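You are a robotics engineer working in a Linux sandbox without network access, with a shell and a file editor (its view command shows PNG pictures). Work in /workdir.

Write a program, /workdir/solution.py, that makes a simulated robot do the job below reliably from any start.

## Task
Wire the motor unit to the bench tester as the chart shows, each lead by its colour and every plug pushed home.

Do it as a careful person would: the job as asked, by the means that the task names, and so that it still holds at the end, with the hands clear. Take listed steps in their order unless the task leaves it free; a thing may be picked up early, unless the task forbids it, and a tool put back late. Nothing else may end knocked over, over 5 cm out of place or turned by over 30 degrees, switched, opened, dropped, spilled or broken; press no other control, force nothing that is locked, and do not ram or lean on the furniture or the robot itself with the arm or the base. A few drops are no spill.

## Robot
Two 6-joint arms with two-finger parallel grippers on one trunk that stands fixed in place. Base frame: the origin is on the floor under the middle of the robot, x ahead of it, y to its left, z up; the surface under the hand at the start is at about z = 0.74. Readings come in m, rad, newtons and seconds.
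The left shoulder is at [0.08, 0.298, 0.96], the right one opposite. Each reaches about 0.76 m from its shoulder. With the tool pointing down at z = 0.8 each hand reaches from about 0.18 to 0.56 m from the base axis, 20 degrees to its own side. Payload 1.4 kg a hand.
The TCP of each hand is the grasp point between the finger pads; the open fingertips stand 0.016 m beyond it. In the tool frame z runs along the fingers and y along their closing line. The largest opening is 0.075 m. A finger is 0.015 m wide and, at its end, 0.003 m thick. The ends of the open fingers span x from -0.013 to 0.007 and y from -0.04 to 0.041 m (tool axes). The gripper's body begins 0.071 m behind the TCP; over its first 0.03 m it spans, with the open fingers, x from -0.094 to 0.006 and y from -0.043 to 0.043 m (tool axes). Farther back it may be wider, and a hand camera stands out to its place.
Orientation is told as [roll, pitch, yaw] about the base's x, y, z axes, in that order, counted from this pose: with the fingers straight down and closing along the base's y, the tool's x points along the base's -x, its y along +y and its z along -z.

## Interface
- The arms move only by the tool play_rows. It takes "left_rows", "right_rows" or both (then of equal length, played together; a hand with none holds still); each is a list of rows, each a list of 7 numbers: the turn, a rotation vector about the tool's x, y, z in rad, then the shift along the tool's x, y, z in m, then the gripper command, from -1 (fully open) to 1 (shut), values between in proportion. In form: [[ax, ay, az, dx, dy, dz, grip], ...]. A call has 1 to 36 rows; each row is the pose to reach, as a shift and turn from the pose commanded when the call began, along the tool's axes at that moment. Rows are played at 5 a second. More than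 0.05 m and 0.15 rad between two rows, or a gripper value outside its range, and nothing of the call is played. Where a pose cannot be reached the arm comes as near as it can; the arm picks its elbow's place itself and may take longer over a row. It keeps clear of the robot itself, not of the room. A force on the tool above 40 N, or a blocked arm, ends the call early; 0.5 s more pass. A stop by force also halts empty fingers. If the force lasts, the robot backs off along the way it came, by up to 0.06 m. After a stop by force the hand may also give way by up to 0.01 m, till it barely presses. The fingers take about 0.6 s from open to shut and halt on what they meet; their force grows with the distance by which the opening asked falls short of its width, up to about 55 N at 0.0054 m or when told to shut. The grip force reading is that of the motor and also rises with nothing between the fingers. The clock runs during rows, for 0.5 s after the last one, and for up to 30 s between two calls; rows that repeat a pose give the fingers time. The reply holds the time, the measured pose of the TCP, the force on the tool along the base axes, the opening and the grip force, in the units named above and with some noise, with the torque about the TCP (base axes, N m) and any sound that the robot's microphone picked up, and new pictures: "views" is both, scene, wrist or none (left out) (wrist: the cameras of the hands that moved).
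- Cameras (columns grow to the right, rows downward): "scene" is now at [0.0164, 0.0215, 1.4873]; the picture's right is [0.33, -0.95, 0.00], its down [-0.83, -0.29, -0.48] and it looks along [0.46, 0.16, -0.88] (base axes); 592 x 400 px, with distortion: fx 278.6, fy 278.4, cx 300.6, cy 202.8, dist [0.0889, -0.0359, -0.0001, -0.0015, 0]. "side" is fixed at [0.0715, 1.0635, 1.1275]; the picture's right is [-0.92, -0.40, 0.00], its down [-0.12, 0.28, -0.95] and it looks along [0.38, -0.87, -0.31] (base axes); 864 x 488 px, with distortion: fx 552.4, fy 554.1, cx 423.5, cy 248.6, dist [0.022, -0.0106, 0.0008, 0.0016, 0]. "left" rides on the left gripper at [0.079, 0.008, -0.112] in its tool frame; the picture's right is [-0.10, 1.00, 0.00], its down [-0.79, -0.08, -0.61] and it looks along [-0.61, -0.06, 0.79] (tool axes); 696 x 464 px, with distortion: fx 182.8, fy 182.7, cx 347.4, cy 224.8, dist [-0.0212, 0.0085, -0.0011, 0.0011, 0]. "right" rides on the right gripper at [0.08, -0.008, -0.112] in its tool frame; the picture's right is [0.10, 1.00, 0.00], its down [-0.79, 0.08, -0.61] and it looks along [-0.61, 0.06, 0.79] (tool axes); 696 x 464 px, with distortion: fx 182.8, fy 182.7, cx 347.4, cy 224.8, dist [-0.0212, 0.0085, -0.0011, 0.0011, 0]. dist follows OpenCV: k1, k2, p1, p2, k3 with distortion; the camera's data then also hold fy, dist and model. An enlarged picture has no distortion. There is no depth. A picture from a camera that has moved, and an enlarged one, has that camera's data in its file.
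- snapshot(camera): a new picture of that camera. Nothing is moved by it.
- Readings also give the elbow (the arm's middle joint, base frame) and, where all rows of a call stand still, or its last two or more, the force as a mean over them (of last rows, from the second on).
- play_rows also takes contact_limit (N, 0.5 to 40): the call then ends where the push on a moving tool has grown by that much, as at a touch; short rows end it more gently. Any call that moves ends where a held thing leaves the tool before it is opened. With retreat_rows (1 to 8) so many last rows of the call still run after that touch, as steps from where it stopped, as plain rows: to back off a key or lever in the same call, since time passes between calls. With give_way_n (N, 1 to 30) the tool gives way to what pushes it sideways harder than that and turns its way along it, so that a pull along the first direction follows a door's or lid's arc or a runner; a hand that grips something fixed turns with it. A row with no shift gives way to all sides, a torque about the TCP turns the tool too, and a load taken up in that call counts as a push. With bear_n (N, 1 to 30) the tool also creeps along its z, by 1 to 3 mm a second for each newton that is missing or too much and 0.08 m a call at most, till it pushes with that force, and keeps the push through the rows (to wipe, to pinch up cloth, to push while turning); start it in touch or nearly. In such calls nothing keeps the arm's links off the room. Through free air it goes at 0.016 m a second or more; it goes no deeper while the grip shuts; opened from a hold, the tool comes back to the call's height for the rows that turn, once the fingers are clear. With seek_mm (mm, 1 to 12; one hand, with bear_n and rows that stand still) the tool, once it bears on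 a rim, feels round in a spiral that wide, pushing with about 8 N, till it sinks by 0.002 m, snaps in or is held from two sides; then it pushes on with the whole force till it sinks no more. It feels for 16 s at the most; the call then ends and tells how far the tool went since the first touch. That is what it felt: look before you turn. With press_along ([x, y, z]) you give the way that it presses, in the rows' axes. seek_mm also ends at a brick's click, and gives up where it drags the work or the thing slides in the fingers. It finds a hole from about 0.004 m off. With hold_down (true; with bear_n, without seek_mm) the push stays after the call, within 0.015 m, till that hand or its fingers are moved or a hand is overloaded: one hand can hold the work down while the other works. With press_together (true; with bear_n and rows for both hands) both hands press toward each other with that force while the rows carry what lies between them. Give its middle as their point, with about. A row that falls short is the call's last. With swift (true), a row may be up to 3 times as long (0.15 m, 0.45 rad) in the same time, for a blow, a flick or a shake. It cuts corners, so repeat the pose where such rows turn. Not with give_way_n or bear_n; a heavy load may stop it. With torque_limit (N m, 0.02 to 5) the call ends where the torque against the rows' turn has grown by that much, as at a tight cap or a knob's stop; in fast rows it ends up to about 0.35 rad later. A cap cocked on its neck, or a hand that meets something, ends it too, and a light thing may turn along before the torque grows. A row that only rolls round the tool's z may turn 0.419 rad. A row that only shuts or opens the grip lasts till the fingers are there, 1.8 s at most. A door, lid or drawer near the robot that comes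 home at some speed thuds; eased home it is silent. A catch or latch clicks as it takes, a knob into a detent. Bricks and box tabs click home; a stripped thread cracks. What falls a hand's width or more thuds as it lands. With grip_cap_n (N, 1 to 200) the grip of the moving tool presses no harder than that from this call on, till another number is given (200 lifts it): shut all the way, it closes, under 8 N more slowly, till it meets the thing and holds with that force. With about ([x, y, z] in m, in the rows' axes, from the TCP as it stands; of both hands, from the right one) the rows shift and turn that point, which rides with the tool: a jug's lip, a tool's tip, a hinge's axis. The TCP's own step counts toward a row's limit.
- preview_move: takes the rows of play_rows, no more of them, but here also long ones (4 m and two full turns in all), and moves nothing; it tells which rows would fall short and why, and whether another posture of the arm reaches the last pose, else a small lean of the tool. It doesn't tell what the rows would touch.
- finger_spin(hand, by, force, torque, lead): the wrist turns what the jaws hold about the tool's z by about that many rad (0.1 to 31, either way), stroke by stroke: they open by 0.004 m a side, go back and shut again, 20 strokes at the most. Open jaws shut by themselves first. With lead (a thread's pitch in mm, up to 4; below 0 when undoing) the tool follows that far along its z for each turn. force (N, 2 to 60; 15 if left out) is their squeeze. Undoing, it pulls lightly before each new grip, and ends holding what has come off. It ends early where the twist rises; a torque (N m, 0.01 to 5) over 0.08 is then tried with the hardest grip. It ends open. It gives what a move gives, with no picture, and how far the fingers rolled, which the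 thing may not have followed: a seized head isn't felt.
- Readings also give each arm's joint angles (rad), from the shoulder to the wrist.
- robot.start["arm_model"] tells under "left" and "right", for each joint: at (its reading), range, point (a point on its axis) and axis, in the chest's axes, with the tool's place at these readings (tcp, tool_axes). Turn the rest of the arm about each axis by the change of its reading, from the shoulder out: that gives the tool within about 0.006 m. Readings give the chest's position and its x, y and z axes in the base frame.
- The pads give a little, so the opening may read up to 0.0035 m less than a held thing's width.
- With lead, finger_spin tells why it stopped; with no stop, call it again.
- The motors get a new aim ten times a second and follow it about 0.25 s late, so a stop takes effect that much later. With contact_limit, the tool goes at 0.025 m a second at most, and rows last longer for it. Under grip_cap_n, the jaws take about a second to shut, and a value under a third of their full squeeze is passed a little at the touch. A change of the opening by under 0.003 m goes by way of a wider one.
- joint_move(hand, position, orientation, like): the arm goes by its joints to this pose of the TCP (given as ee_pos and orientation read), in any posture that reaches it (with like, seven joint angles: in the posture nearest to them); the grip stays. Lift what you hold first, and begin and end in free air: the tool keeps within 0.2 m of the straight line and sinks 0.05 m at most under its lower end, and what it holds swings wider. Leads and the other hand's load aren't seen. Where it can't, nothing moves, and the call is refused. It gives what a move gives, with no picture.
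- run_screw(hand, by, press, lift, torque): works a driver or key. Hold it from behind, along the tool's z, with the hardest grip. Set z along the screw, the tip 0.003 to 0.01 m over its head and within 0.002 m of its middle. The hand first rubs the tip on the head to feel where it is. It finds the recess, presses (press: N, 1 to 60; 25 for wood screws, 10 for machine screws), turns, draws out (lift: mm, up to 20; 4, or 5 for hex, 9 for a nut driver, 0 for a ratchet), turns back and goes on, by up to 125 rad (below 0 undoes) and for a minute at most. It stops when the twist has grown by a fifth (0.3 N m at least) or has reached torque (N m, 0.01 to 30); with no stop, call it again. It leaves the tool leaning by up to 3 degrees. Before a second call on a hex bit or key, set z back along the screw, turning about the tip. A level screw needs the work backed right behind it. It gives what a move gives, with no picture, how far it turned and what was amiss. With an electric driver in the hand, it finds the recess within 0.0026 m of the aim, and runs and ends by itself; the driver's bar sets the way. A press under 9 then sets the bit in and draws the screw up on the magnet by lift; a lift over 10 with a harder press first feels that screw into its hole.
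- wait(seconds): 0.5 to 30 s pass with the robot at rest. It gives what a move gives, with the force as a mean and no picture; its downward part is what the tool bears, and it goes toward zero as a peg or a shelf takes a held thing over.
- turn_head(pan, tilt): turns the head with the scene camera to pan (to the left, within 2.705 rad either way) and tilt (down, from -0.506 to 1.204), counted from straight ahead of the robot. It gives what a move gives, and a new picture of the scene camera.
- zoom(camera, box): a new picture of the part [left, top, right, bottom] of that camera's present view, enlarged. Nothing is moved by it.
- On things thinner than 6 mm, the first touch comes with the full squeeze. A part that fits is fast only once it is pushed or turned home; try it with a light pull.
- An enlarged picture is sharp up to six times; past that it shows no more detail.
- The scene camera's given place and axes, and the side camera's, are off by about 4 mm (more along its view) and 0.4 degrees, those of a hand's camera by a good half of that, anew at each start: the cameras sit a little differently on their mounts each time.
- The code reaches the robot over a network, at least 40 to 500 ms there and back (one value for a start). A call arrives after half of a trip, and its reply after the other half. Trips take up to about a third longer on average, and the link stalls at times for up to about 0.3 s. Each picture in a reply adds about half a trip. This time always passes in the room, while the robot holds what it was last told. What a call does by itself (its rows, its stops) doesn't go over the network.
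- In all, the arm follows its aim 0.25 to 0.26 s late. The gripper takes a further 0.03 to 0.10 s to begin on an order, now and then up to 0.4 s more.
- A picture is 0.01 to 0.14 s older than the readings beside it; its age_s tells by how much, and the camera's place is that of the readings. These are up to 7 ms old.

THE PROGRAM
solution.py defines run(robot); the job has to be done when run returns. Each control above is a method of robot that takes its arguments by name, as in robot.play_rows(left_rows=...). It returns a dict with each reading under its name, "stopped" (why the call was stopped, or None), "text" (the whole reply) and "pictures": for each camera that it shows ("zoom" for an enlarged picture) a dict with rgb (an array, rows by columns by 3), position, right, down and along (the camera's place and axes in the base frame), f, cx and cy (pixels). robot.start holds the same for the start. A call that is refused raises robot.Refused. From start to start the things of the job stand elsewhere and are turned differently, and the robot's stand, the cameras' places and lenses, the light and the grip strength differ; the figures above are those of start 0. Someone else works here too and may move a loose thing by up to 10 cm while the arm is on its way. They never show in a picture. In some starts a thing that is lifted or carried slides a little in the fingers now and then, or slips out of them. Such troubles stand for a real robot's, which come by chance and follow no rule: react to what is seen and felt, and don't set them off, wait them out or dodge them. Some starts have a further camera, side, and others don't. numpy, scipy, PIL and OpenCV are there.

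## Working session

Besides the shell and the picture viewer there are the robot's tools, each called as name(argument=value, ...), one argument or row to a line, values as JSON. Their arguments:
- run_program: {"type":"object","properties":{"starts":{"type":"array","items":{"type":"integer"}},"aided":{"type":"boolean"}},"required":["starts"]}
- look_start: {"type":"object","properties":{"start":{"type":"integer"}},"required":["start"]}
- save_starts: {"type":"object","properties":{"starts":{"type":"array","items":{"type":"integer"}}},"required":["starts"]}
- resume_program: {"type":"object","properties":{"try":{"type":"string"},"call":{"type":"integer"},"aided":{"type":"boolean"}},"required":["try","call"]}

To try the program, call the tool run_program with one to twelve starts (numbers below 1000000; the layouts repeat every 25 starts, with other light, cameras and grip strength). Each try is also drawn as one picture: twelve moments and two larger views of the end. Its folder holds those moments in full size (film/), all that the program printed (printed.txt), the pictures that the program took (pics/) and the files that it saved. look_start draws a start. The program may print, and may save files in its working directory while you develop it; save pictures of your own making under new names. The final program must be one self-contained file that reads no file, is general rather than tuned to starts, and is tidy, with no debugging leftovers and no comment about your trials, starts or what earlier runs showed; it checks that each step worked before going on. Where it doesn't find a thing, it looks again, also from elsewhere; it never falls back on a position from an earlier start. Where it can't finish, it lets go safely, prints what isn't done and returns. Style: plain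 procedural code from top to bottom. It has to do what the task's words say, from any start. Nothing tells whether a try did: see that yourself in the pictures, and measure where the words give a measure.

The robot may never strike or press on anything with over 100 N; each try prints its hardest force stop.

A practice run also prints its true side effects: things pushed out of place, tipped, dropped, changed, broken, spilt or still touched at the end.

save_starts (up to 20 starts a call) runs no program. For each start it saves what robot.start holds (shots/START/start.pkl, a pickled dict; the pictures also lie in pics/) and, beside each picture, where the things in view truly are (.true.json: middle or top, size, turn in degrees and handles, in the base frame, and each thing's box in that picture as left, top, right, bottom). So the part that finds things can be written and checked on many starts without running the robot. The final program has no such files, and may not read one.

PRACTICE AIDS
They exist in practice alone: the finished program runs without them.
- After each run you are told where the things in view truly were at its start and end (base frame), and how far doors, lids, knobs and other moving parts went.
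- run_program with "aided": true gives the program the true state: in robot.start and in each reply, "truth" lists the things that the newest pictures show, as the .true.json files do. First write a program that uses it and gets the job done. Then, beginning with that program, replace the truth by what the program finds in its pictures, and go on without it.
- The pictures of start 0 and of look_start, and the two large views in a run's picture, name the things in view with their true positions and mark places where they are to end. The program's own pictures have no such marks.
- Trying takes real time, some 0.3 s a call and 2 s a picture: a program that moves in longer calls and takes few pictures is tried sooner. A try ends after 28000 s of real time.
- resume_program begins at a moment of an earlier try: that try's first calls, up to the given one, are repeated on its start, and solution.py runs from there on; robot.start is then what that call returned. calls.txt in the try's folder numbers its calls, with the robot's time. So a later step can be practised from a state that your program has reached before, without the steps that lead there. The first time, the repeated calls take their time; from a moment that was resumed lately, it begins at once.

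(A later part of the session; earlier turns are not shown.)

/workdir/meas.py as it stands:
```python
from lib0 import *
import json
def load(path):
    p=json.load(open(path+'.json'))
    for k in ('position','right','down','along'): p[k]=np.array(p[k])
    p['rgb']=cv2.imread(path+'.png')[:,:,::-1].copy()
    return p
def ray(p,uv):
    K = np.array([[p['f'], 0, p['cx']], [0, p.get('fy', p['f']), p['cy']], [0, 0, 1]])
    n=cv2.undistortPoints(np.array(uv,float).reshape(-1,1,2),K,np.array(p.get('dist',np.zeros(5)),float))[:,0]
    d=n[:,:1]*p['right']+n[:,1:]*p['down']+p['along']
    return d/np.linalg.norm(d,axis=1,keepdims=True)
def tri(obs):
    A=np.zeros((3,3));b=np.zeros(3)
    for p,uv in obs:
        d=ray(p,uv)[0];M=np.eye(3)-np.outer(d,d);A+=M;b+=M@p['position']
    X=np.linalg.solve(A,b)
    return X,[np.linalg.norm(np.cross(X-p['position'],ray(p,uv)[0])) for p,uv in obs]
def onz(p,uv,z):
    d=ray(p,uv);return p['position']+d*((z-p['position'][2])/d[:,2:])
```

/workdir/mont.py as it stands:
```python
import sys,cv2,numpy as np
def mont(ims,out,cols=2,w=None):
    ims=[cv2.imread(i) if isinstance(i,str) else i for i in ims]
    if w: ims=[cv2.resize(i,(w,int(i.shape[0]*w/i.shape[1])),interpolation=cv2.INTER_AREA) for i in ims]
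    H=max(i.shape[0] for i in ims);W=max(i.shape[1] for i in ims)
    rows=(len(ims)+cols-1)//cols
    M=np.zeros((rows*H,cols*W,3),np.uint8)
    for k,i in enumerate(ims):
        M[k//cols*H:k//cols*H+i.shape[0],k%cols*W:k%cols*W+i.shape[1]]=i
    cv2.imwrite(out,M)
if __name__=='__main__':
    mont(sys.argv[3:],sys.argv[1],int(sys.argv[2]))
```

```bash
cd /workdir && cat src/d_move.py src/e_survey.py src/z_dbg.py
```

```text
# ---------------------------------------------------------------- moving and looking

def begin(robot):
    """All that is known about the robot and the job; every step is handed this."""
    start = robot.start
    bot = {'robot': robot, 'now': start, 'heard': '', 'head': None, 'views': dict(start['pictures']),
           'arms': start['arm_model'], 'aim': {}, 'grip': {}, 'mount': {}, 'parked': {}, 'boxes': {}, 'jobs': []}
    for hand in SIDE:
        place, axes = bot['aim'][hand] = pose(bot, hand)
        view = bot['views'][hand]
        bot['mount'][hand] = np.array([view['position'] - place, view['right'], view['down'], view['along']]) @ axes
        bot['grip'][hand], bot['parked'][hand] = OPEN, False
    return bot


def order(bot, control, **arguments):
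    reply = getattr(bot['robot'], control)(**arguments)
    if 'left_ee_pos' in reply:
        bot['now'] = reply
    bot['heard'] += ''.join(line for line in reply['text'].split('\n') if line.startswith('heard'))
    return reply


def pose(bot, hand):
    return np.array(bot['now'][hand + '_ee_pos']), tool_axes(*bot['now'][hand + '_orientation'])


def row_to(bot, hand, place, axes):
    start, start_axes = bot['aim'][hand]
    row = [*turn_between(start_axes, axes) @ start_axes, *(place - start) @ start_axes, bot['grip'][hand]]
    return [float(value) for value in row]


def travel(bot, hand, poses, step=0.02):
    """Move the hand straight from pose to pose, by `step` a row. False if it was stopped."""
    path = [bot['aim'][hand]]
    for place, axes in poses:
        start, start_axes = path[-1]
        swing = turn_between(start_axes, axes)
        count = int(max(np.linalg.norm(place - start) / step, np.linalg.norm(swing) / min(0.14, 25 * step))) + 1
        path += [(start + part * (place - start), turn(part * swing) @ start_axes)
                 for part in np.arange(1, count + 1) / count]
    path = path[1:] + path[-1:]
    bot['parked'][hand] = False
    for first in range(0, len(path), 36):
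        piece = path[first:first + 36]
        reply = order(bot, 'play_rows', **{hand + '_rows': [row_to(bot, hand, *each) for each in piece]})
        bot['aim'][hand] = pose(bot, hand) if reply['stopped'] else piece[-1]
        if reply['stopped']:
            return False
    return True


def shift(bot, hand, moves, step=0.02):
    """Like travel, to places given as shifts from where the hand is aimed now."""
    place, axes = bot['aim'][hand]
    return travel(bot, hand, [(place + move, axes) for move in moves], step)


def steer(bot, hand, place, axes):
    """The aim that should bring the hand to a pose, given how far the soft joints trail now."""
    (aim, aim_axes), (now, now_axes) = bot['aim'][hand], pose(bot, hand)
    return aim + place - now, axes @ now_axes.T @ aim_axes


def set_grip(bot, hand, grip):
    bot['grip'][hand] = grip
    reply = order(bot, 'play_rows', **{hand + '_rows': [row_to(bot, hand, *bot['aim'][hand])] * 3})
    if reply['stopped']:
        bot['aim'][hand] = pose(bot, hand)


def holds_barrel(bot, hand):
    return 0.0105 < bot['now'][hand + '_grip_width'] < 0.017


def in_reach(bot, hand, poses):
    reply = order(bot, 'preview_move', **{hand + '_rows': [row_to(bot, hand, *each) for each in poses]})
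    return 'short' not in reply['text']


def park(bot, hand):
    """Take the empty hand up and out to its side, clear of the head's view."""
    for _ in range(3):
        if bot['parked'][hand]:
            return
        place, axes = bot['aim'][hand]
        lifted = place + max(0.0, 0.93 - place[2]) * (UP - [0.2, 0, 0])
        aside = np.array([0.12, 0.62 * SIDE[hand], 1.05]), tool_axes(0, -0.3, 1.3 * SIDE[hand])
        bot['grip'][hand] = OPEN
        bot['parked'][hand] = travel(bot, hand, [(lifted, axes), aside], 0.04)


def arm_chain(arm, angles):
    """The tool's pose and each joint's axis and pivot, in the chest's axes."""
    axes, offset, spindles, pivots = np.eye(3), np.zeros(3), [], []
    for joint in JOINTS:
        spindle, pivot = unit(np.array(arm['axis'][joint])), np.array(arm['point'][joint])
        spindles.append(axes @ spindle)
        pivots.append(axes @ pivot + offset)
        swing = turn(spindle * (angles[joint] - arm['at'][joint]))
        axes, offset = axes @ swing, offset + axes @ (pivot - swing @ pivot)
    return axes @ arm['tcp'] + offset, axes @ np.array(arm['tool_axes']).T, np.array(spindles), np.array(pivots)


def leaning(bot, hand, aim, force, point):
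    """The aim at which the soft joints press with that force at a point of the tool, and not aside."""
    angles = np.array(bot['now'][hand + '_joint angles'])
    place, axes, spindles, pivots = arm_chain(bot['arms'][hand], angles)
    angles[JOINTS] += np.cross(spindles, place + axes @ point - pivots) @ force / JOINT_STIFFNESS
    bent, bent_axes, _, _ = arm_chain(bot['arms'][hand], angles)
    return aim[0] + bent - place, bent_axes @ axes.T @ aim[1]


def face_head(bot, head_pose):
    if bot['head'] != head_pose:
        bot['views']['scene'] = order(bot, 'turn_head', pan=head_pose[0], tilt=head_pose[1])['pictures']['scene']
        bot['head'] = head_pose


def look(bot, camera, point, span):
    """An enlarged picture that shows about `span` across at the point."""
    view = dict(bot['views'][camera])
    if camera in SIDE:
        place, axes = pose(bot, camera)
        offset, view['right'], view['down'], view['along'] = bot['mount'][camera] @ axes.T
        view['position'] = place + offset
    size = np.array(view['rgb'].shape[1::-1])
    half = size / 2 * np.clip(span * pixels_per_metre(view, point) / size[0], 1 / 6, 0.9)
    middle = np.clip(project(view, point), half, size - half)
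    box = [int(edge) for edge in np.concatenate([middle - half, middle + half])]
    return order(bot, 'zoom', camera=camera, box=box)['pictures']['zoom']


# ---------------------------------------------------------------- what the head finds

def find_boxes(bot):
    """Find both rows of sockets; the dark box is the motor unit, the pale one the tester."""
    for head_pose in HEAD_POSES:
        face_head(bot, head_pose)
        for y in (0.38, -0.12, 0.13, 0.63, -0.37):
            for sockets in socket_rows(look(bot, 'scene', np.array([0.5, y, SOCKET_Z]), 0.6)):
                if any(np.linalg.norm(box['face'][0] - sockets.mean(0)) < 0.1 for box in bot['boxes'].values()):
                    continue
                pic = look(bot, 'scene', sockets.mean(0), 0.3)
                for close in socket_rows(pic)[:1]:
                    box = learn_box(pic, close)
                    name = 'motor unit' if box['shade'] < 0.75 else 'tester'
                    bot['boxes'][name] = dict(box, height=BOX_HEIGHT[name], by_hand={})
                    if DEBUG: print(name, box['face'][0], np.degrees(heading(box['face'][1][:, 0])), box['shade'], len(box['spots']))
            if len(bot['boxes']) == 2:
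                return True
    return False


def between_boxes(bot):
    return np.mean([box['face'][0] for box in bot['boxes'].values()], 0)


def find_chart(bot):
    for head_pose in HEAD_POSES:
        face_head(bot, head_pose)
        for y, span in ((-0.05, 0.7), (-0.05, 0.45), (0.35, 0.7), (-0.45, 0.7)):
            rows = read_chart(look(bot, 'scene', between_boxes(bot) + [0.25, y, 0.11], span))
            if rows:
                return rows
    return None


def list_jobs(bot, motor_colours, tester_colours):
    """One job for each socket. Each box is filled from its inner end outward, so that no plug
    has to be carried across a cable that already hangs from it."""
    motor_is_left = bot['boxes']['motor unit']['face'][0][1] > bot['boxes']['tester']['face'][0][1]
    for name, colours in (('motor unit', motor_colours), ('tester', tester_colours)):
        hand = 'left' if motor_is_left == (name == 'motor unit') else 'right'
        for socket in ((3, 2, 1, 0) if hand == 'left' else (0, 1, 2, 3)):
            box = bot['boxes'][name]
            bot['jobs'].append({'name': name, 'box': box, 'socket': socket, 'colour': colours[socket], 'hand': hand,
                                'state': 'out', 'tries': 0, 'near': box['face'][0] + [-0.12, 0.14 * SIDE[hand], -0.035]})


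def plugs_by_head(bot, pic, colour):
    """Loose plugs only: those in a socket seem to lie behind the face."""
    return [plug for plug in lying_plugs(pic, colour, 0.001) if plug[0][0] < between_boxes(bot)[0] + 0.12
            and all(box_distance(box, plug[0][None]) > 0.004 for box in bot['boxes'].values())]


def find_plug(bot, job):
    """The job's plug and the head picture that shows it, or None: near where it was, else anywhere."""
    middle, side = between_boxes(bot), SIDE[job['hand']]
    other_is_in = any(each['colour'] == job['colour'] and each['state'] != 'out' for each in bot['jobs'])
    for head_pose in HEAD_POSES[:3]:
        face_head(bot, head_pose)
        spots = [(job['near'], 0.5)] + [(middle + [-0.12, y * side, -0.035], 0.65) for y in (0.35, 0.05, 0.6, -0.3)]
        for spot, span in spots:
            pic = look(bot, 'scene', spot, span)
            plugs = [plug for plug in plugs_by_head(bot, pic, job['colour'])
                     if other_is_in or (plug[0][1] - middle[1]) * side > -0.05]
            if plugs:
                plug = max(plugs, key=lambda plug: plug[0][1] * side)
                job['near'] = plug[0]
                return plug, pic
    return None


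def clutter(pic, colour, plug):
    """How much of the ground that the fingers need is covered by other leads."""
    ground = np.stack(np.meshgrid(np.linspace(-0.022, 0.016, 20), np.linspace(-0.02, 0.02, 21), [0.0]), -1)[:, :, 0]
    pixels = project(pic, plug[0] - 0.004 * UP + ground @ frame_along(plug[1]).T)
    return sum(sample(colour_mask(pic, other).astype(np.float32), pixels).mean() for other in HUES if other != colour)


def check_sockets(bot, name):
    """Set each job of that box to 'home', 'proud' or 'out' by what the head sees."""
    face_head(bot, HEAD_POSES[0])
    face = bot['boxes'][name]['face']
    pic, inward = look(bot, 'scene', face[0] - 0.015 * face[1][:, 0], 0.3), face[1][:, 0]
    for job in bot['jobs']:
        if job['name'] == name:
            seat = socket_place(face, job['socket']) - (PIN_TIP - PIN_LENGTH) * inward
            centre, axis, fit = fit_plug(pic, job['colour'], seat, inward, [0.005, 0.002, 0.0003, 0.05, 0.03])
            off = (centre - seat) @ face[1]
            is_in = fit > 0.4 and abs(off[1]) < 0.003 and axis @ inward > 0.97
            job['state'] = 'out' if not is_in else 'home' if off[0] > -0.002 else 'proud'
            job['seen'] = centre, axis
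            if DEBUG: print('check', name, job['colour'], job['state'], (off * 1000).round(1), round(fit, 2))


DEBUG = True
np.set_printoptions(precision=4, suppress=True, linewidth=200)
import builtins
_log = open('log.txt', 'w', buffering=1)
def print(*a, **k):
    builtins.print(*a, **k, file=_log)
    if a and isinstance(a[0], str) and a[0].startswith(('Not done', 'All four')): builtins.print(*a)
_order, _n = order, [0]
def order(bot, control, **arguments):
    reply = _order(bot, control, **arguments)
    _n[0] += 1
    extra = [l for l in reply['text'].split('\n') if not l.startswith(('time', 'left_', 'right_', 'chest', 'head ', 'stops so', 'every row', 'left joints', 'right joints')) and 'times; it' not in l]
    if extra: print('  !', _n[0], control, ' | '.join(extra)[:260])
    if control == 'zoom': print('  #%d' % _n[0], end=' ')
    return reply
```

```bash
cd /workdir && cat src/f_task.py; cat summ.py dev.py
```

```text
# ---------------------------------------------------------------- taking a plug

def block_distance(points, low, high):
    return np.linalg.norm(np.maximum(np.maximum(low - points, points - high), 0), axis=1).min()


def box_distance(box, points, face=None):
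    origin, axes = face or box['face']
    return block_distance((points - origin) @ axes, np.array([0, -BOX_HALF_WIDTH, -0.1]),
                          np.array([BOX_DEPTH, BOX_HALF_WIDTH, TABLE_Z + box['height'] - SOCKET_Z]))


def clearance(bot, place, axes):
    """How far a hand at that pose stays from the boxes and from the plugs that are in."""
    points = place + HAND_POINTS @ axes.T
    gaps = [box_distance(box, points) for box in bot['boxes'].values()]
    for job in bot['jobs']:
        if job['state'] != 'out':
            face = job['box']['face']
            gaps.append(block_distance((points - socket_place(face, job['socket'])) @ face[1],
                                       np.array([-0.04, -0.008, -0.008]), np.array([0, 0.008, 0.008])))
    return min(gaps)


def grasp_pose(plug, grasp, above=0.0):
    """The hand's pose with the fingertips beside the plug, just clear of the table it lies on."""
    (centre, axis), (twist, tilt, along) = plug, grasp
    yaw = heading(axis) + twist
    rise = FINGER_REACH * np.cos(tilt) + 0.006 * np.sin(tilt) - PLUG_RADIUS + 0.001
    place = centre + along * axis - FINGER_REACH * np.sin(tilt) * direction(yaw) + (rise + above) * UP
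    slope = np.clip(np.arcsin(axis[2]), -0.1, 0.07) * np.cos(twist)
    return place - 0.2 * above * direction(yaw), tool_axes(0, -tilt - slope, yaw)


def first_possible(bot, hand, plug, grasps):
    """The first of the grasps that is clear of the boxes and in reach with some turn to spare."""
    for grasp in grasps:
        place, axes = grasp_pose(plug, grasp)
        if clearance(bot, place, axes) > 0.003 and in_reach(
                bot, hand, [grasp_pose(plug, grasp, 0.18), (place, turn(0.07 * UP) @ axes), (place, turn(-0.07 * UP) @ axes)]):
            return grasp
    return None


def plugging_grasp(bot, hand, plug):
    """A grasp from which the plug can go into its socket; the shutting fingers undo a small twist."""
    inward = -np.sign(heading(plug[1]))
    twists = np.radians([0, 8, 16, 24, -8, -16, 32]) * inward
    return first_possible(bot, hand, plug, [(twist, TILT, 0.001) for twist in twists])


def take_hold(bot, hand, colour, plug, grasp):
    """Bring the fingers round the plug by the hand camera and shut them.
    Gives the plug's centre and axis in the tool's frame, or None with the fingers open."""
    bot['grip'][hand] = OPEN
    if not travel(bot, hand, [grasp_pose(plug, grasp, 0.18), grasp_pose(plug, grasp, 0.075)], 0.04):
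        return None
    pic = look(bot, hand, plug[0], 0.2)
    rise = (plug[0][2] - TABLE_Z - PLUG_RADIUS) * UP
    seen = [(centre + rise, axis) for centre, axis in lying_plugs(dict(pic, position=pic['position'] - rise), colour, 0.012)]
    seen = [each for each in seen if np.linalg.norm(each[0] - plug[0]) < 0.04 and each[1] @ plug[1] > 0.94]
    if DEBUG: print('  hover', [((c - plug[0]) * 1000).round(1) for c, _ in seen])
    if not seen:
        return None
    plug = seen[0]
    for above in (0.02, 0.0, 0.0, 0.0):
        if not travel(bot, hand, [steer(bot, hand, *grasp_pose(plug, grasp, above))], 0.012):
            return None
        centre, axis, fit = fit_plug(look(bot, hand, plug[0], 0.08), colour, *plug, [0.005, 0.005, 0.005, 0.15, 0.06])
        plug, (place, axes) = (centre, axis), pose(bot, hand)
        off = np.abs((grasp_pose(plug, grasp)[0] - place) @ frame_along(axis))
        if DEBUG: print('  grasp', above, ((grasp_pose(plug, grasp)[0] - place) @ frame_along(axis) * 1000).round(1), np.degrees([heading(axis), np.arcsin(axis[2])]).round(1), 'fit', round(fit, 2), 'F', bot['now'][hand + '_force'])
        if fit < 0.35:
            return None
        if above:
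            free_force = bot['now'][hand + '_force'][2]
        elif np.all(off < [0.004, 0.004, 0.002]) or bot['now'][hand + '_force'][2] > free_force + 4:
            break
    if np.any(off > [0.008, 0.007, 0.006]):
        return None
    set_grip(bot, hand, SHUT)
    # The pads bring the plug into the plane between them.
    return (centre - place) @ axes * [1, 0, 1], unit(axis @ axes * [1, 0, 1])


def let_go(bot, hand):
    set_grip(bot, hand, EASED)
    shift(bot, hand, [0.03 * UP - [0.006, 0, 0]], 0.01)


def put_down(bot, hand, place, axes):
    """Lay the held plug on the table, with the hand at that pose."""
    now, now_axes = bot['aim'][hand]
    high = max(now[2], place[2] + 0.06)
    travel(bot, hand, [(np.append(now[:2], high), now_axes), (np.append(place[:2], high), axes)])
    travel(bot, hand, [(place + 0.003 * UP, axes)], 0.01)
    let_go(bot, hand)


def move_clear(bot, job, plug, pic):
    """Lay an awkward plug, taken from above or by its cable, where it can be grasped for plugging."""
    hand, face = job['hand'], job['box']['face']
    spots = [(np.append(face_points(face, [y * SIDE[hand], 0])[:2] - [x, 0], plug[0][2]), direction(yaw * SIDE[hand]))
             for x in np.arange(0.07, 0.16, 0.02) for y in np.arange(-0.1, 0.18, 0.03) for yaw in (0.0, 0.7)]
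    spot = min(spots, key=lambda spot: np.linalg.norm(spot[0] - plug[0]) + 3 * clutter(pic, job['colour'], spot)
               + (clearance(bot, *grasp_pose(spot, (0, TILT, 0.001))) < 0.015) - 0.03 * spot[1] @ plug[1])
    grasps = [(twist + flip, tilt, along) for along in (0.0, -0.034) for twist in (0.0, 0.4, -0.4)
              for tilt in (0.3, 0.0, TILT) for flip in (0.0, np.pi)]
    for mover in sorted(SIDE, key=lambda each: each != hand):
        grasp = first_possible(bot, mover, plug, grasps)
        if grasp is None:
            continue
        if take_hold(bot, mover, job['colour'], plug, grasp):
            place, axes = bot['aim'][mover]
            flip = np.pi * (np.cos(grasp[0]) < 0)
            swing = np.clip((heading(spot[1]) - heading(plug[1]) - grasp[0] + flip + np.pi) % (2 * np.pi) - np.pi, -2, 2)
            goal = np.append(grasp_pose(spot, (flip, *grasp[1:]))[0][:2], place[2])
            for part in (1.0, 0.7, 0.4, 0.0):
                if in_reach(bot, mover, [(place + 0.06 * UP, axes), (goal, turn(part * swing * UP) @ axes)]):
                    break
            put_down(bot, mover, goal, turn(part * swing * UP) @ axes)
            job['near'] = spot[0]
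        park(bot, mover)
        return


# ---------------------------------------------------------------- plugging it in

def sight(bot, job, held):
    """Look at the held plug and its socket. Updates `held` and gives the pin's tip from the
    socket's mouth, in the face's axes; None if either isn't seen."""
    hand, box = job['hand'], job['box']
    if not holds_barrel(bot, hand):
        return None
    place, axes = pose(bot, hand)
    centre, axis = place + axes @ held['centre'], axes @ held['axis']
    for span in (0.125, 0.2):
        pic = look(bot, hand, centre + 0.004 * UP, span)
        face = see_face(pic, box, box['by_hand'].get(hand, box['face']))
        if face:
            break
    fits = [fit_plug(pic, job['colour'], centre, axis, [0.003, 0.003, 0.003, 0.03, 0.1], True)]
    if fits[0][2] < 0.7:
        fits += [fit_plug(pic, job['colour'], centre + back * axis + drop * UP, turn(slope * axes[:, 1]) @ axis,
                          [0.006, 0.003, 0.005, 0.03, 0.2], True)
                 for back, drop, slope in ((0, 0, 0.25), (0, 0, -0.25), (0, -0.004, 0), (0, 0.004, 0), (-0.008, 0, 0))]
    centre, axis, fit = max(fits, key=lambda each: each[2])
    if DEBUG: print('      held', ((centre - place) @ axes * 1000).round(1), np.degrees(np.arcsin(axis @ axes))[:2].round(1), 'fit', round(fit, 2), len(fits), 'F', bot['now'][hand + '_force'])
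    if face is None or fit < 0.45:
        return None
    box['by_hand'][hand] = face
    held.update(centre=(centre - place) @ axes, axis=axis @ axes)
    if DEBUG: print('    tip', ((centre + PIN_TIP * axis - socket_place(face, job['socket'])) @ face[1] * 1000).round(1), np.degrees(axis @ face[1])[1:].round(1))
    return (centre + PIN_TIP * axis - socket_place(face, job['socket'])) @ face[1]


def lined_up(job, held, axes, gap):
    """The hand's pose, turned least from `axes`, with the pin square to its socket and `gap` short of it."""
    face = job['box']['by_hand'].get(job['hand'], job['box']['face'])
    inward = face[1][:, 0]
    axes = turn(np.cross(axes @ held['axis'], inward)) @ axes
    return socket_place(face, job['socket']) - (gap + PIN_TIP) * inward - axes @ held['centre'], axes


def sits_well(bot, job, held):
    """Whether the plug lies so in the fingers that it can go home without the hand meeting anything."""
    place, axes = lined_up(job, held, pose(bot, job['hand'])[1], -PIN_LENGTH)
    room = box_distance(job['box'], place + HAND_POINTS @ axes.T, job['box']['by_hand'][job['hand']])
    if DEBUG and room < 0.004: print('    room', room)
    return room > 0.001 and abs(np.arcsin(held['axis'][0]) + TILT) < 0.22 and np.linalg.norm(held['centre']) < 0.022


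def line_up(bot, job, held):
    """Bring the pin's tip just short of the socket's mouth. Gives the tip as sight does, or None."""
    hand, last_gap = job['hand'], None
    for _ in range(8):
        tip = sight(bot, job, held)
        if tip is None or not sits_well(bot, job, held):
            return None
        aside = np.linalg.norm(tip[1:])
        if last_gap == 0.003 and tip[0] > -0.006 and aside < 0.0015:
            break
        last_gap = 0.003 if tip[0] > -0.02 and aside < 0.008 else 0.012
        place, axes = steer(bot, hand, *lined_up(job, held, pose(bot, hand)[1], last_gap))
        inward = job['box']['by_hand'][hand][1][:, 0]
        if aside < 0.003:
            place += 0.25 * job['box']['by_hand'][hand][1][:, 1:] @ tip[1:]
        # Coming from behind each time leaves the joints' friction as it will be in the push.
        if not travel(bot, hand, [(place - 0.007 * inward, axes), (place, axes)], 0.005 if aside < 0.008 else 0.01):
            return None
    else:
        return sight(bot, job, held)
    return tip


def push_home(bot, job, held, tip):
    """Push the pin in, harder by stages. True once it has snapped home; else the hand backs off."""
    hand = job['hand']
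    inward, (start, axes) = job['box']['by_hand'][hand][1][:, 0], bot['aim'][hand]
    mouth, bot['heard'] = start - tip[0] * inward, ''

    def pushing(depth, force):
        return leaning(bot, hand, (mouth + depth * inward, axes), force * inward, held['centre'])

    moving = travel(bot, hand, [pushing(max(0.004, tip[0]), 0), pushing(0.008, 5)], 0.002)
    for depth, force in ((0.0105, 12), (0.0115, 17), (0.012, 21), (None, None)):
        if 'snap' in bot['heard']:
            break
        tip = sight(bot, job, held) if moving else None
        if tip is None or tip[0] < 0.0035 or np.linalg.norm(tip[1:]) > 0.0015 or depth is None:
            if tip is not None and tip[0] > PIN_LENGTH + 0.0005:
                break
            if DEBUG: print('    MISS')
            travel(bot, hand, [pushing(0.004, 0), pushing(-0.01, 0)], 0.005)
            return False
        moving = travel(bot, hand, [pushing(depth, force)], 0.005)
    if DEBUG: print('    home', bot['heard'], bot['now'][hand + '_force'])
    travel(bot, hand, [pushing(0.0105, 0)], 0.007)
    return True


def plug_in(bot, job, plug, grasp):
    """Take the plug from the table to its socket and leave it there, or back on the table."""
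    hand = job['hand']
    taken = take_hold(bot, hand, job['colour'], plug, grasp)
    if DEBUG: print('  width', bot['now'][hand + '_grip_width'], bot['now'][hand + '_grip_force'], bot['now'][hand + '_force'])
    if taken is None or not holds_barrel(bot, hand):
        let_go(bot, hand)
        return
    held, picked = {'centre': taken[0], 'axis': taken[1]}, bot['aim'][hand]
    inward = job['box']['face'][1][:, 0]
    place, axes = lined_up(job, held, tool_axes(0, -TILT, heading(inward)), 0.022 if job['box']['by_hand'] else 0.04)
    over = place + 0.03 * UP - 0.015 * inward
    lifted = np.append(picked[0][:2], over[2])
    lifted -= max(0.0, (lifted - over) @ inward) * inward * 0.5
    if travel(bot, hand, [(picked[0] + 0.02 * UP, picked[1]), (lifted, picked[1]), (over, axes), (place, axes)]):
        for _ in range(4):
            tip = line_up(bot, job, held)
            if tip is None:
                break
            if push_home(bot, job, held, tip):
                job['state'] = 'home'
                let_go(bot, hand)
                return
    if holds_barrel(bot, hand):
        shift(bot, hand, [-0.015 * inward])
        put_down(bot, hand, *picked)
    else:
        let_go(bot, hand)


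def push_again(bot, job):
    """Take hold of a plug that stands proud of its socket and push it home."""
    hand = job['hand']
    taken = take_hold(bot, hand, job['colour'], job['seen'], (0.0, TILT, 0.001))
    if taken:
        held = {'centre': taken[0], 'axis': taken[1]}
        tip = sight(bot, job, held)
        for _ in range(3):
            if tip is None or push_home(bot, job, held, tip):
                break
            tip = line_up(bot, job, held)
    let_go(bot, hand)


# ---------------------------------------------------------------- the job

def next_step(bot, jobs):
    """Work on the first of the jobs whose plug lies free, or else on the least covered one."""
    found = []
    for job in jobs:
        seen = find_plug(bot, job)
        if seen is None:
            job['tries'] += 3
            continue
        found.append((clutter(seen[1], job['colour'], seen[0]), job, *seen))
        if DEBUG: print('found', job['name'], job['colour'], seen[0][0], np.degrees(heading(seen[0][1])).round(), 'clutter', round(found[-1][0], 3))
        if found[-1][0] < 0.02:
            break
    if found:
        _, job, plug, pic = min(found, key=lambda each: each[0])
        job['tries'] += 1
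        grasp = plugging_grasp(bot, job['hand'], plug)
        if DEBUG: print('=== %.0f s' % bot['now']['time'], job['name'], job['colour'], 'try', job['tries'], grasp and np.round(grasp, 2))
        if grasp:
            plug_in(bot, job, plug, grasp)
        else:
            move_clear(bot, job, plug, pic)
        park(bot, job['hand'])


def wire(bot):
    """Do the job. Gives what is left undone, as a list of sentences."""
    if not find_boxes(bot):
        return ['nothing is wired: the sockets of the motor unit and the tester were not both found']
    chart = find_chart(bot)
    if chart is None:
        return ['nothing is wired: the chart could not be read']
    list_jobs(bot, *chart)
    for most_tries in (3, 6, 9):
        for name in bot['boxes']:
            while jobs := [job for job in bot['jobs']
                           if job['name'] == name and job['state'] == 'out' and job['tries'] < most_tries]:
                next_step(bot, jobs)
        for name in bot['boxes']:
            check_sockets(bot, name)
        proud = [job for job in bot['jobs'] if job['state'] == 'proud']
        for job in proud:
            push_again(bot, job)
            park(bot, job['hand'])
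        for name in bot['boxes'] if proud else ():
            check_sockets(bot, name)
        if all(job['state'] == 'home' for job in bot['jobs']):
            break
    return [f"the {job['colour']} plug is not home in socket {job['socket'] + 1} from the left of the {job['name']}"
            for job in bot['jobs'] if job['state'] != 'home']


def run(robot):
    bot = begin(robot)
    try:
        for hand in SIDE:
            park(bot, hand)
        undone = wire(bot)
    except robot.Refused as refusal:
        undone = [f'the wiring is unfinished: the robot refused a call ({refusal})']
        for hand in SIDE:
            if not bot['parked'][hand]:
                let_go(bot, hand)
                park(bot, hand)
    print('\n'.join('Not done: ' + line for line in undone) or 'All four leads are wired as the chart shows.')
import sys,glob,re
for run in sorted(sum([glob.glob(f'/workdir/runs/{a}*') for a in sys.argv[1:]],[])):
    try: t=open(run+'/log.txt').read()
    except OSError: print(run,'no log');continue
    out=[]
    for part in t.split('=== ')[1:]:
        head=part.split('\n')[0].split()
        m=re.match(r'(\d+) s (motor unit|tester) (\w+) try (\d+) (.*)',part.split('\n')[0])
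        tag=m[2][0].upper()+m[3][0]
        ev=''
        if m[5].startswith('None'): ev+=' CLEAR'
        if 'hover []' in part: ev+=' nohover'
        w=re.search(r'width ([\d.]+)',part)
        if w and not 0.012<float(w[1])<0.0135: ev+=' w'+w[1]
        ev+=' MISS'*part.count('MISS')
        for k in('pop','thud','stopped','short by','room'):
            if k in part: ev+=f' {k}*{part.count(k)}'
        if 'home heard: snap' not in part: ev+=' NOSNAP'
        fits=[float(x) for x in re.findall(r'held .* fit ([\d.]+)',part)]
        if fits and min(fits)<0.62: ev+=f' fit{min(fits)}'
        faces=[int(x) for x in re.findall(r'face (\d+) of',part)]
        if faces and min(faces)<30: ev+=f' face{min(faces)}'
        out.append(f"{tag}{part.count('tip [')}{'('+m[1]+'s'+ev+')' if ev else ''}")
    print(run.split('/')[-1],' '.join(out),'|',t.strip().split('\n')[-1][-60:])
import pickle,json,glob,sys,time
DEBUG=True
for f in sorted(glob.glob('/workdir/src/[a-f]_*.py')): exec(open(f).read())
from meas import load
from mont import mont
np.set_printoptions(precision=4,suppress=True,linewidth=200)
def pics(run): return sorted(f[:-4] for f in glob.glob(f'/workdir/runs/{run}/pics/*_zoom.png'))
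def callpic(run,n):
    """picture of call n"""
    kinds=[l.split()[3] for l in open(f'/workdir/runs/{run}/calls.txt')]
    return load(pics(run)[kinds[:n].count('zoom')-1])
```

```bash
cd /workdir && ls runs | tail -12; ls runs/013_start102; head -60 runs/013_start101/log.txt | cut -c1-220; echo ......; grep -n -B8 -A6 stopped runs/013_start117/log.txt | cut -c1-240
```

```text
005_start9
006_start0
007_start0
008_start0
009_start0
010_start0
011_start0
012_start0
013_start101
013_start102
013_start117
013_start121
calls.txt
film
film.png
log.txt
pics
printed.txt
solution.py
  #4   #5 motor unit [0.5113 0.3648 0.7902] -0.19802053192669822 0.45401055 228
  #6   #7 tester [ 0.5126 -0.1143  0.7857] -0.21697319577189741 1.0522448 183
  #8   #9 found motor unit green [0.3334 0.4205 0.7473] 48.0 clutter 0.0
=== 10 s motor unit green try 1 [-0.    0.75  0.  ]
  #12   hover [array([ 5.2, -9.2, -7.2])]
  #14   grasp 0.02 [  5.9   3.2 -16.3] [49.3 -1.1] fit 0.82 F [-3.1, 1.2, 2.4]
  ! 15 play_rows stopped in row 3 (left hand): the force on the tool passed its limit at 40 N (the readings are from after the stop); the commanded pose is now the measured one
  width 0.031 0.2 [-0.4, -0.6, 1.5]
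  #19 found motor unit green [0.3333 0.4205 0.7473] 48.0 clutter 0.0
=== 24 s motor unit green try 2 [-0.    0.75  0.  ]
  #22   hover [array([ 5. , -9.3, -6.9])]
  #24   grasp 0.02 [  3.2   2.5 -15.5] [49.3 -1.1] fit 0.81 F [-3.4, 0.5, 2.2]
  #26   grasp 0.0 [ 2.5  1.3 -1.8] [49.7 -1.5] fit 0.82 F [-5.0, -3.6, 12.2]
  width 0.0125 60.7 [-1.6, -1.7, 6.8]
  #29       face 85 of 97 228
      held [-0.3  0.5 15.5] [-46.7  -0.1] fit 0.79 1 F [-3.5, 0.2, 1.3]
    tip [-45.4   7.8   9.6] [0.5 0.8]
  #31       face 77 of 86 228
      held [ 0.2  0.6 14.3] [-46.6  -0.2] fit 0.75 1 F [-3.2, 1.0, 0.8]
    tip [-11.3  -2.3   3.1] [-0.7  0.6]
  #33       face 62 of 70 228
      held [ 0.5  0.9 13.9] [-46.4   0.1] fit 0.81 1 F [-3.8, 0.3, 1.4]
    tip [-2.4 -2.2 -1.6] [-0.4 -0.5]
  #35       face 71 of 80 228
      held [ 0.8  0.8 14. ] [-46.5  -0.1] fit 0.81 1 F [-2.1, 0.0, -0.7]
    tip [-4.3 -0.4 -1.1] [ 0.  -0.1]
  #37       face 56 of 66 228
      held [ 0.8  0.8 13.2] [-46.3  -0.1] fit 0.82 1 F [-6.1, 0.0, 3.9]
    tip [ 6.9  0.2 -0.8] [ 0.5 -0.2]
  #39       face 56 of 64 228
      held [ 0.7  0.7 13.5] [-46.4   0. ] fit 0.77 1 F [-15.6, 0.1, -2.3]
    tip [ 9.5  0.2 -0.7] [ 0.5 -0.4]
  ! 40 play_rows heard: snap
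    home heard: snap [-15.5, 0.9, -9.3]
  #45 found motor unit yellow [0.4513 0.4375 0.7474] 65.0 clutter 0.0
=== 64 s motor unit yellow try 1 [-0.    0.75  0.  ]
  #48   hover [array([ 1.4, -8.6, -6.9])]
  #50   grasp 0.02 [  7.2   2.7 -17. ] [67.1 -1.7] fit 0.87 F [-2.3, 0.0, 1.8]
  #52   grasp 0.0 [ 1.7  1.1 -0.9] [67.3 -1.8] fit 0.85 F [-6.2, -1.2, 7.4]
  width 0.0125 60.1 [-2.9, -0.5, 5.0]
  #55       face 85 of 101 228
      held [-0.5  0.6 14. ] [-46.7  -0.1] fit 0.85 1 F [-3.0, 0.7, 1.2]
    tip [-25.3   1.6  -0.5] [-0.1  0.2]
  #57       face 86 of 102 228
      held [-0.2  0.6 14. ] [-46.7   0.1] fit 0.85 1 F [-3.6, 0.2, 2.1]
    tip [-7.3  0.9  1.8] [-0.5  1. ]
  #59       face 85 of 100 228
      held [-0.6  0.6 14. ] [-46.7  -0. ] fit 0.84 1 F [-3.9, -0.2, 1.5]
    tip [-2.4 -0.4  0.6] [-0.2  0.1]
  #61       face 76 of 88 228
      held [-0.6  0.6 13.5] [-46.7  -0. ] fit 0.85 1 F [-12.8, -2.0, 6.3]
    tip [ 5.7  0.  -0.3] [ 0.  -0.5]
  ! 62 play_rows heard: snap
    home heard: snap [-14.8, 0.5, -3.1]
  #67 found motor unit blue [0.4174 0.5694 0.7474] 56.0 clutter 0.0
=== 100 s motor unit blue try 1 [-0.    0.75  0.  ]
  #70   hover [array([ 3.6, -9.4, -4.7])]
  #72   grasp 0.02 [  8.2  -1.9 -15.7] [56.4 -0.8] fit 0.85 F [0.4, 0.2, 2.8]
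  #74   grasp 0.0 [ 3.5  1.5 -1.6] [56.7 -0.9] fit 0.78 F [-12.4, -9.7, 19.0]
  width 0.0125 60.0 [-5.3, -6.4, 12.9]
......
67-    tip [ 5.6  0.1 -0.1] [-0.2 -0.4]
68-  ! 74 play_rows heard: snap
69-    home heard: snap [-24.1, 2.2, 3.8]
70-  #79 found motor unit red [0.5444 0.3661 0.7474] 37.0 clutter 0.0
71-=== 128 s motor unit red try 1 None
72-  ! 80 preview_move left hand would fall short: row 1, 2, 3 (row 1: joint 6 at its end (1 is at the shoulder); short by 0.235 m and 1.152 rad; no clear posture reaches the last pose from here)
73-  #83   hover [array([ -5.7,  10.8, -12.9])]
74-  #85   grasp 0.02 [  4.6  -6.1 -18.3] [36.8 -2.1] fit 0.87 F [-0.4, -0.1, 1.8]
75:  ! 86 play_rows stopped in row 3 (left hand): the force on the tool passed its limit at 40 N (the readings are from after the stop); the commanded pose is now the measured one
76-  #88 found motor unit red [0.5442 0.3661 0.7474] 37.0 clutter 0.0
77-=== 143 s motor unit red try 2 None
78-  ! 89 preview_move left hand would fall short: row 1, 2, 3 (row 1: joint 6 at its end (1 is at the shoulder); short by 0.234 m and 1.152 rad; no clear posture reaches the last pose from here)
79-  #92   hover [array([ -5. ,  11.1, -12.9])]
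80-  #94   grasp 0.02 [  2.7  -6.4 -18.2] [36.8 -2.1] fit 0.87 F [-1.2, -1.0, 2.5]
81-  #96   grasp 0.0 [ 1.2 -4.6 -1.4] [36.7 -2.2] fit 0.86 F [-9.8, -2.3, 10.8]
82-  #104 found motor unit red [0.4891 0.362  0.7474] 36.0 clutter 0.0
83-=== 167 s motor unit red try 3 [-0.    0.75  0.  ]
84-  #107   hover [array([ -5. ,  10.4, -12.4])]
85-  #109   grasp 0.02 [  3.6  -6.2 -18.9] [35.4 -2.2] fit 0.84 F [-1.3, -0.1, 2.1]
86:  ! 110 play_rows stopped in row 3 (left hand): the force on the tool passed its limit at 40 N (the readings are from after the stop); the commanded pose is now the measured one
87-  width 0.0305 0.1 [-1.4, 0.5, 0.4]
88-  #114 found tester blue [ 0.3826 -0.3798  0.7474] -63.0 clutter 0.025
89-  #115 found tester green [ 0.3866 -0.3398  0.7473] -114.0 clutter 0.018
90-  ! 116 preview_move right hand would fall short: row 1, 2, 3 (row 1: joint 4, 6 at its end (1 is at the shoulder); short by 0.075 m and 0.14 rad; no clear posture reaches the last pose from here; it does with the tool turned by [0.454, 
91-  ! 117 preview_move right hand would fall short: row 1, 2, 3 (row 1: joint 4, 6 at its end (1 is at the shoulder); short by 0.05 m and 0.087 rad; no clear posture reaches the last pose from here; it does with the tool turned by [0.244, 
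92-  ! 118 preview_move right hand would fall short: row 1, 2 (row 1: joint 6 at its end (1 is at the shoulder); short by 0.019 m and 0.035 rad; no clear posture reaches the last pose from here; it does with the tool turned by [0.209, 0.087
```

```bash
cd /workdir && sed -n 1,95p runs/013_start102/log.txt | cut -c1-200
```

```text
  #4   #5 motor unit [0.4596 0.4124 0.7823] -0.24347149240023586 0.48153275 212
  #6   #7 tester [ 0.4621 -0.0662  0.7748] -0.2411432462207632 1.0370514 177
  #8   #9 found motor unit green [0.3014 0.5308 0.7474] 62.0 clutter 0.0
=== 8 s motor unit green try 1 [-0.    0.75  0.  ]
  #12   hover [array([ 3.6, 16.8,  7.3])]
  #14   grasp 0.02 [ -2.7  -0.2 -14.3] [62.   3.9] fit 0.78 F [1.2, -0.7, 1.9]
  #16   grasp 0.0 [-1.  -1.6  1.8] [61.8  3.7] fit 0.74 F [-0.5, 0.2, 2.2]
  width 0.0126 56.6 [1.3, 1.2, 0.3]
  #19       face 70 of 84 212
      held [ 0.9 -2.4 11.3] [-47.3   0.2] fit 0.67 6 F [-3.3, -0.4, 1.7]
    tip [-47.3   0.  -10.5] [ 1.9 -2.6]
  #21       face 62 of 72 212
      held [ 2.  -2.5  9.8] [-47.1   0.3] fit 0.73 1 F [-4.0, -0.3, 1.1]
    tip [-13.1   1.4   1. ] [ 0.4 -0.1]
    room 0.0031963219939834995
  #23       face 61 of 71 212
      held [ 2.3 -2.5  9. ] [-46.9   0.2] fit 0.69 6 F [-2.3, -0.8, 1.6]
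    tip [-2.1  0.1  2.4] [-0.3 -0.2]
    room 0.0027055290411395912
  #25       face 60 of 70 212
      held [ 2.3 -2.   9. ] [-46.7   0.6] fit 0.68 6 F [-1.9, -0.8, 0.5]
    tip [-3.3 -0.3 -0.7] [ 0.  -0.4]
    room 0.0025686398820536443
  #27       face 51 of 60 212
      held [ 2.5 -2.   8. ] [-49.    1.4] fit 0.56 6 F [-10.6, -0.1, 3.7]
    tip [6.3 1.1 1.1] [1.  1.3]
    MISS
  #29       face 62 of 73 212
      held [ 2.4 -2.3  8.7] [-46.6   0.9] fit 0.7 6 F [2.9, -0.9, -2.6]
    tip [-11.4  -3.2  -3.4] [-0. -1.]
    room 0.002250092355863964
  #31       face 61 of 70 212
      held [ 2.6 -2.3  8.6] [-46.5   0.4] fit 0.69 6 F [-2.8, -0.9, 1.4]
    tip [-2.5  1.   4. ] [-0.1  0.7]
    room 0.002296538611620452
  #33       face 60 of 71 212
      held [ 2.6 -2.3  9.1] [-46.7   0.3] fit 0.65 6 F [-3.2, 0.6, 2.0]
    tip [-1.4  0.   0.1] [-0.2  0.3]
    room 0.0025704510019995117
  #35       face 51 of 59 212
      held [ 2.4 -2.2  8.9] [-47.1   1.2] fit 0.61 6 F [-5.5, 1.6, 2.4]
    tip [ 6.4  0.8 -0.3] [0.8 0.1]
  #37       face 48 of 56 212
      held [ 2.2 -1.8  7.1] [-49.9   1.5] fit 0.54 6 F [-11.8, 0.6, -3.4]
    tip [9.6 1.3 1.8] [1.1 2.6]
    home  [-11.8, 0.6, -3.4]
  ! 38 play_rows heard: snap
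  #42 found motor unit yellow [0.4243 0.5455 0.7474] 62.0 clutter 0.0
=== 73 s motor unit yellow try 1 [-0.    0.75  0.  ]
  #45   hover [array([ 5.9, 12.5,  7.7])]
  #47   grasp 0.02 [ -3.8   2.7 -13.5] [61.9  3.9] fit 0.82 F [0.1, -0.4, 2.1]
  #49   grasp 0.0 [ 0.2 -3.   1. ] [61.8  3.8] fit 0.77 F [-0.8, 0.0, 1.9]
  width 0.0126 56.4 [-0.1, 0.4, 3.1]
  #52       face 86 of 97 212
      held [ 0.5 -2.4 11.5] [-47.3   0.2] fit 0.8 1 F [-1.3, 0.0, 1.7]
    tip [-20.3  -4.2   6.2] [-1.3  2. ]
  #54       face 92 of 102 212
      held [ 0.6 -2.3 11.2] [-47.    0.3] fit 0.76 1 F [-3.2, 0.1, 2.1]
    tip [-11.5   0.9   1.6] [0.2 0.2]
  #56       face 86 of 97 212
      held [ 0.4 -2.5 11.7] [-47.    0.4] fit 0.85 1 F [-3.0, -0.5, 1.1]
    tip [-3.3  0.  -0.1] [0.  0.1]
  #58       face 84 of 93 212
      held [ 0.8 -2.5 11.3] [-47.2   0.3] fit 0.83 1 F [-13.7, -1.7, 7.5]
    tip [ 5.9 -0.2  0.1] [-0.2 -0.4]
  ! 59 play_rows heard: snap
    home heard: snap [-19.4, -0.7, 0.6]
  #64 found motor unit blue [0.2459 0.5649 0.7473] 62.0 clutter 0.0
  ! 65 preview_move left hand would fall short: row 2, 3 (row 2: the arm would meet the robot's body; short by 0.078 m and 0.035 rad; no clear posture reaches the last pose from here; it does with the
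  ! 66 preview_move left hand would fall short: row 2, 3 (row 2: the arm would meet the robot's body; short by 0.081 m and 0.035 rad; another posture of the arm reaches the last pose)
  ! 67 preview_move left hand would fall short: row 2, 3 (row 2: the arm would meet the robot's body; short by 0.077 m and 0.035 rad; another posture of the arm reaches the last pose)
=== 113 s motor unit blue try 1 [-0.42  0.75  0.  ]
  #70   hover [array([-4. , 15.2,  8.8])]
  #72   grasp 0.02 [ -5.3  -0.2 -18.7] [61.1  3.8] fit 0.78 F [-0.5, -0.6, 2.0]
  #74   grasp 0.0 [-0.6 -1.2 -1.3] [61.   3.7] fit 0.79 F [0.1, 0.2, 3.3]
  width 0.0126 56.1 [-0.1, -1.5, 1.9]
  ! 76 play_rows heard: thud, thud
  #77       face 96 of 118 212
      held [ 0.  -2.4 16.3] [-46.    0.7] fit 0.85 1 F [-4.0, -1.4, 2.0]
    tip [-18.8  -6.9   0.4] [ 0.4 -0.3]
  #79       face 103 of 119 212
      held [-0.1 -2.2 16.6] [-46.1   0.9] fit 0.85 1 F [-3.3, -0.7, 1.3]
    tip [-2.4  1.6  1.3] [0.5 0.5]
  #81       face 101 of 116 212
      held [-0.2 -2.  16.8] [-46.1   0.9] fit 0.85 1 F [-3.1, -1.6, 0.9]
    tip [-2.1  1.4  0.4] [0.1 0.4]
  #83       face 92 of 108 212
      held [-0.2 -2.5 16.7] [-46.2   0.7] fit 0.85 1 F [-11.1, -2.7, 2.8]
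    tip [ 5.3 -0.3  0.1] [-0.5 -0.4]
  ! 84 play_rows heard: snap
    home heard: snap [-13.6, -3.9, -4.4]
  #89 found motor unit red [0.3784 0.5455 0.7474] 62.0 clutter 0.0
=== 153 s motor unit red try 1 [-0.    0.75  0.  ]
  #92   hover [array([ 3.9, 12.2,  8.5])]
  #94   grasp 0.02 [ -0.7   2.7 -18.1] [61.9  4. ] fit 0.82 F [1.0, -1.7, 3.1]
```

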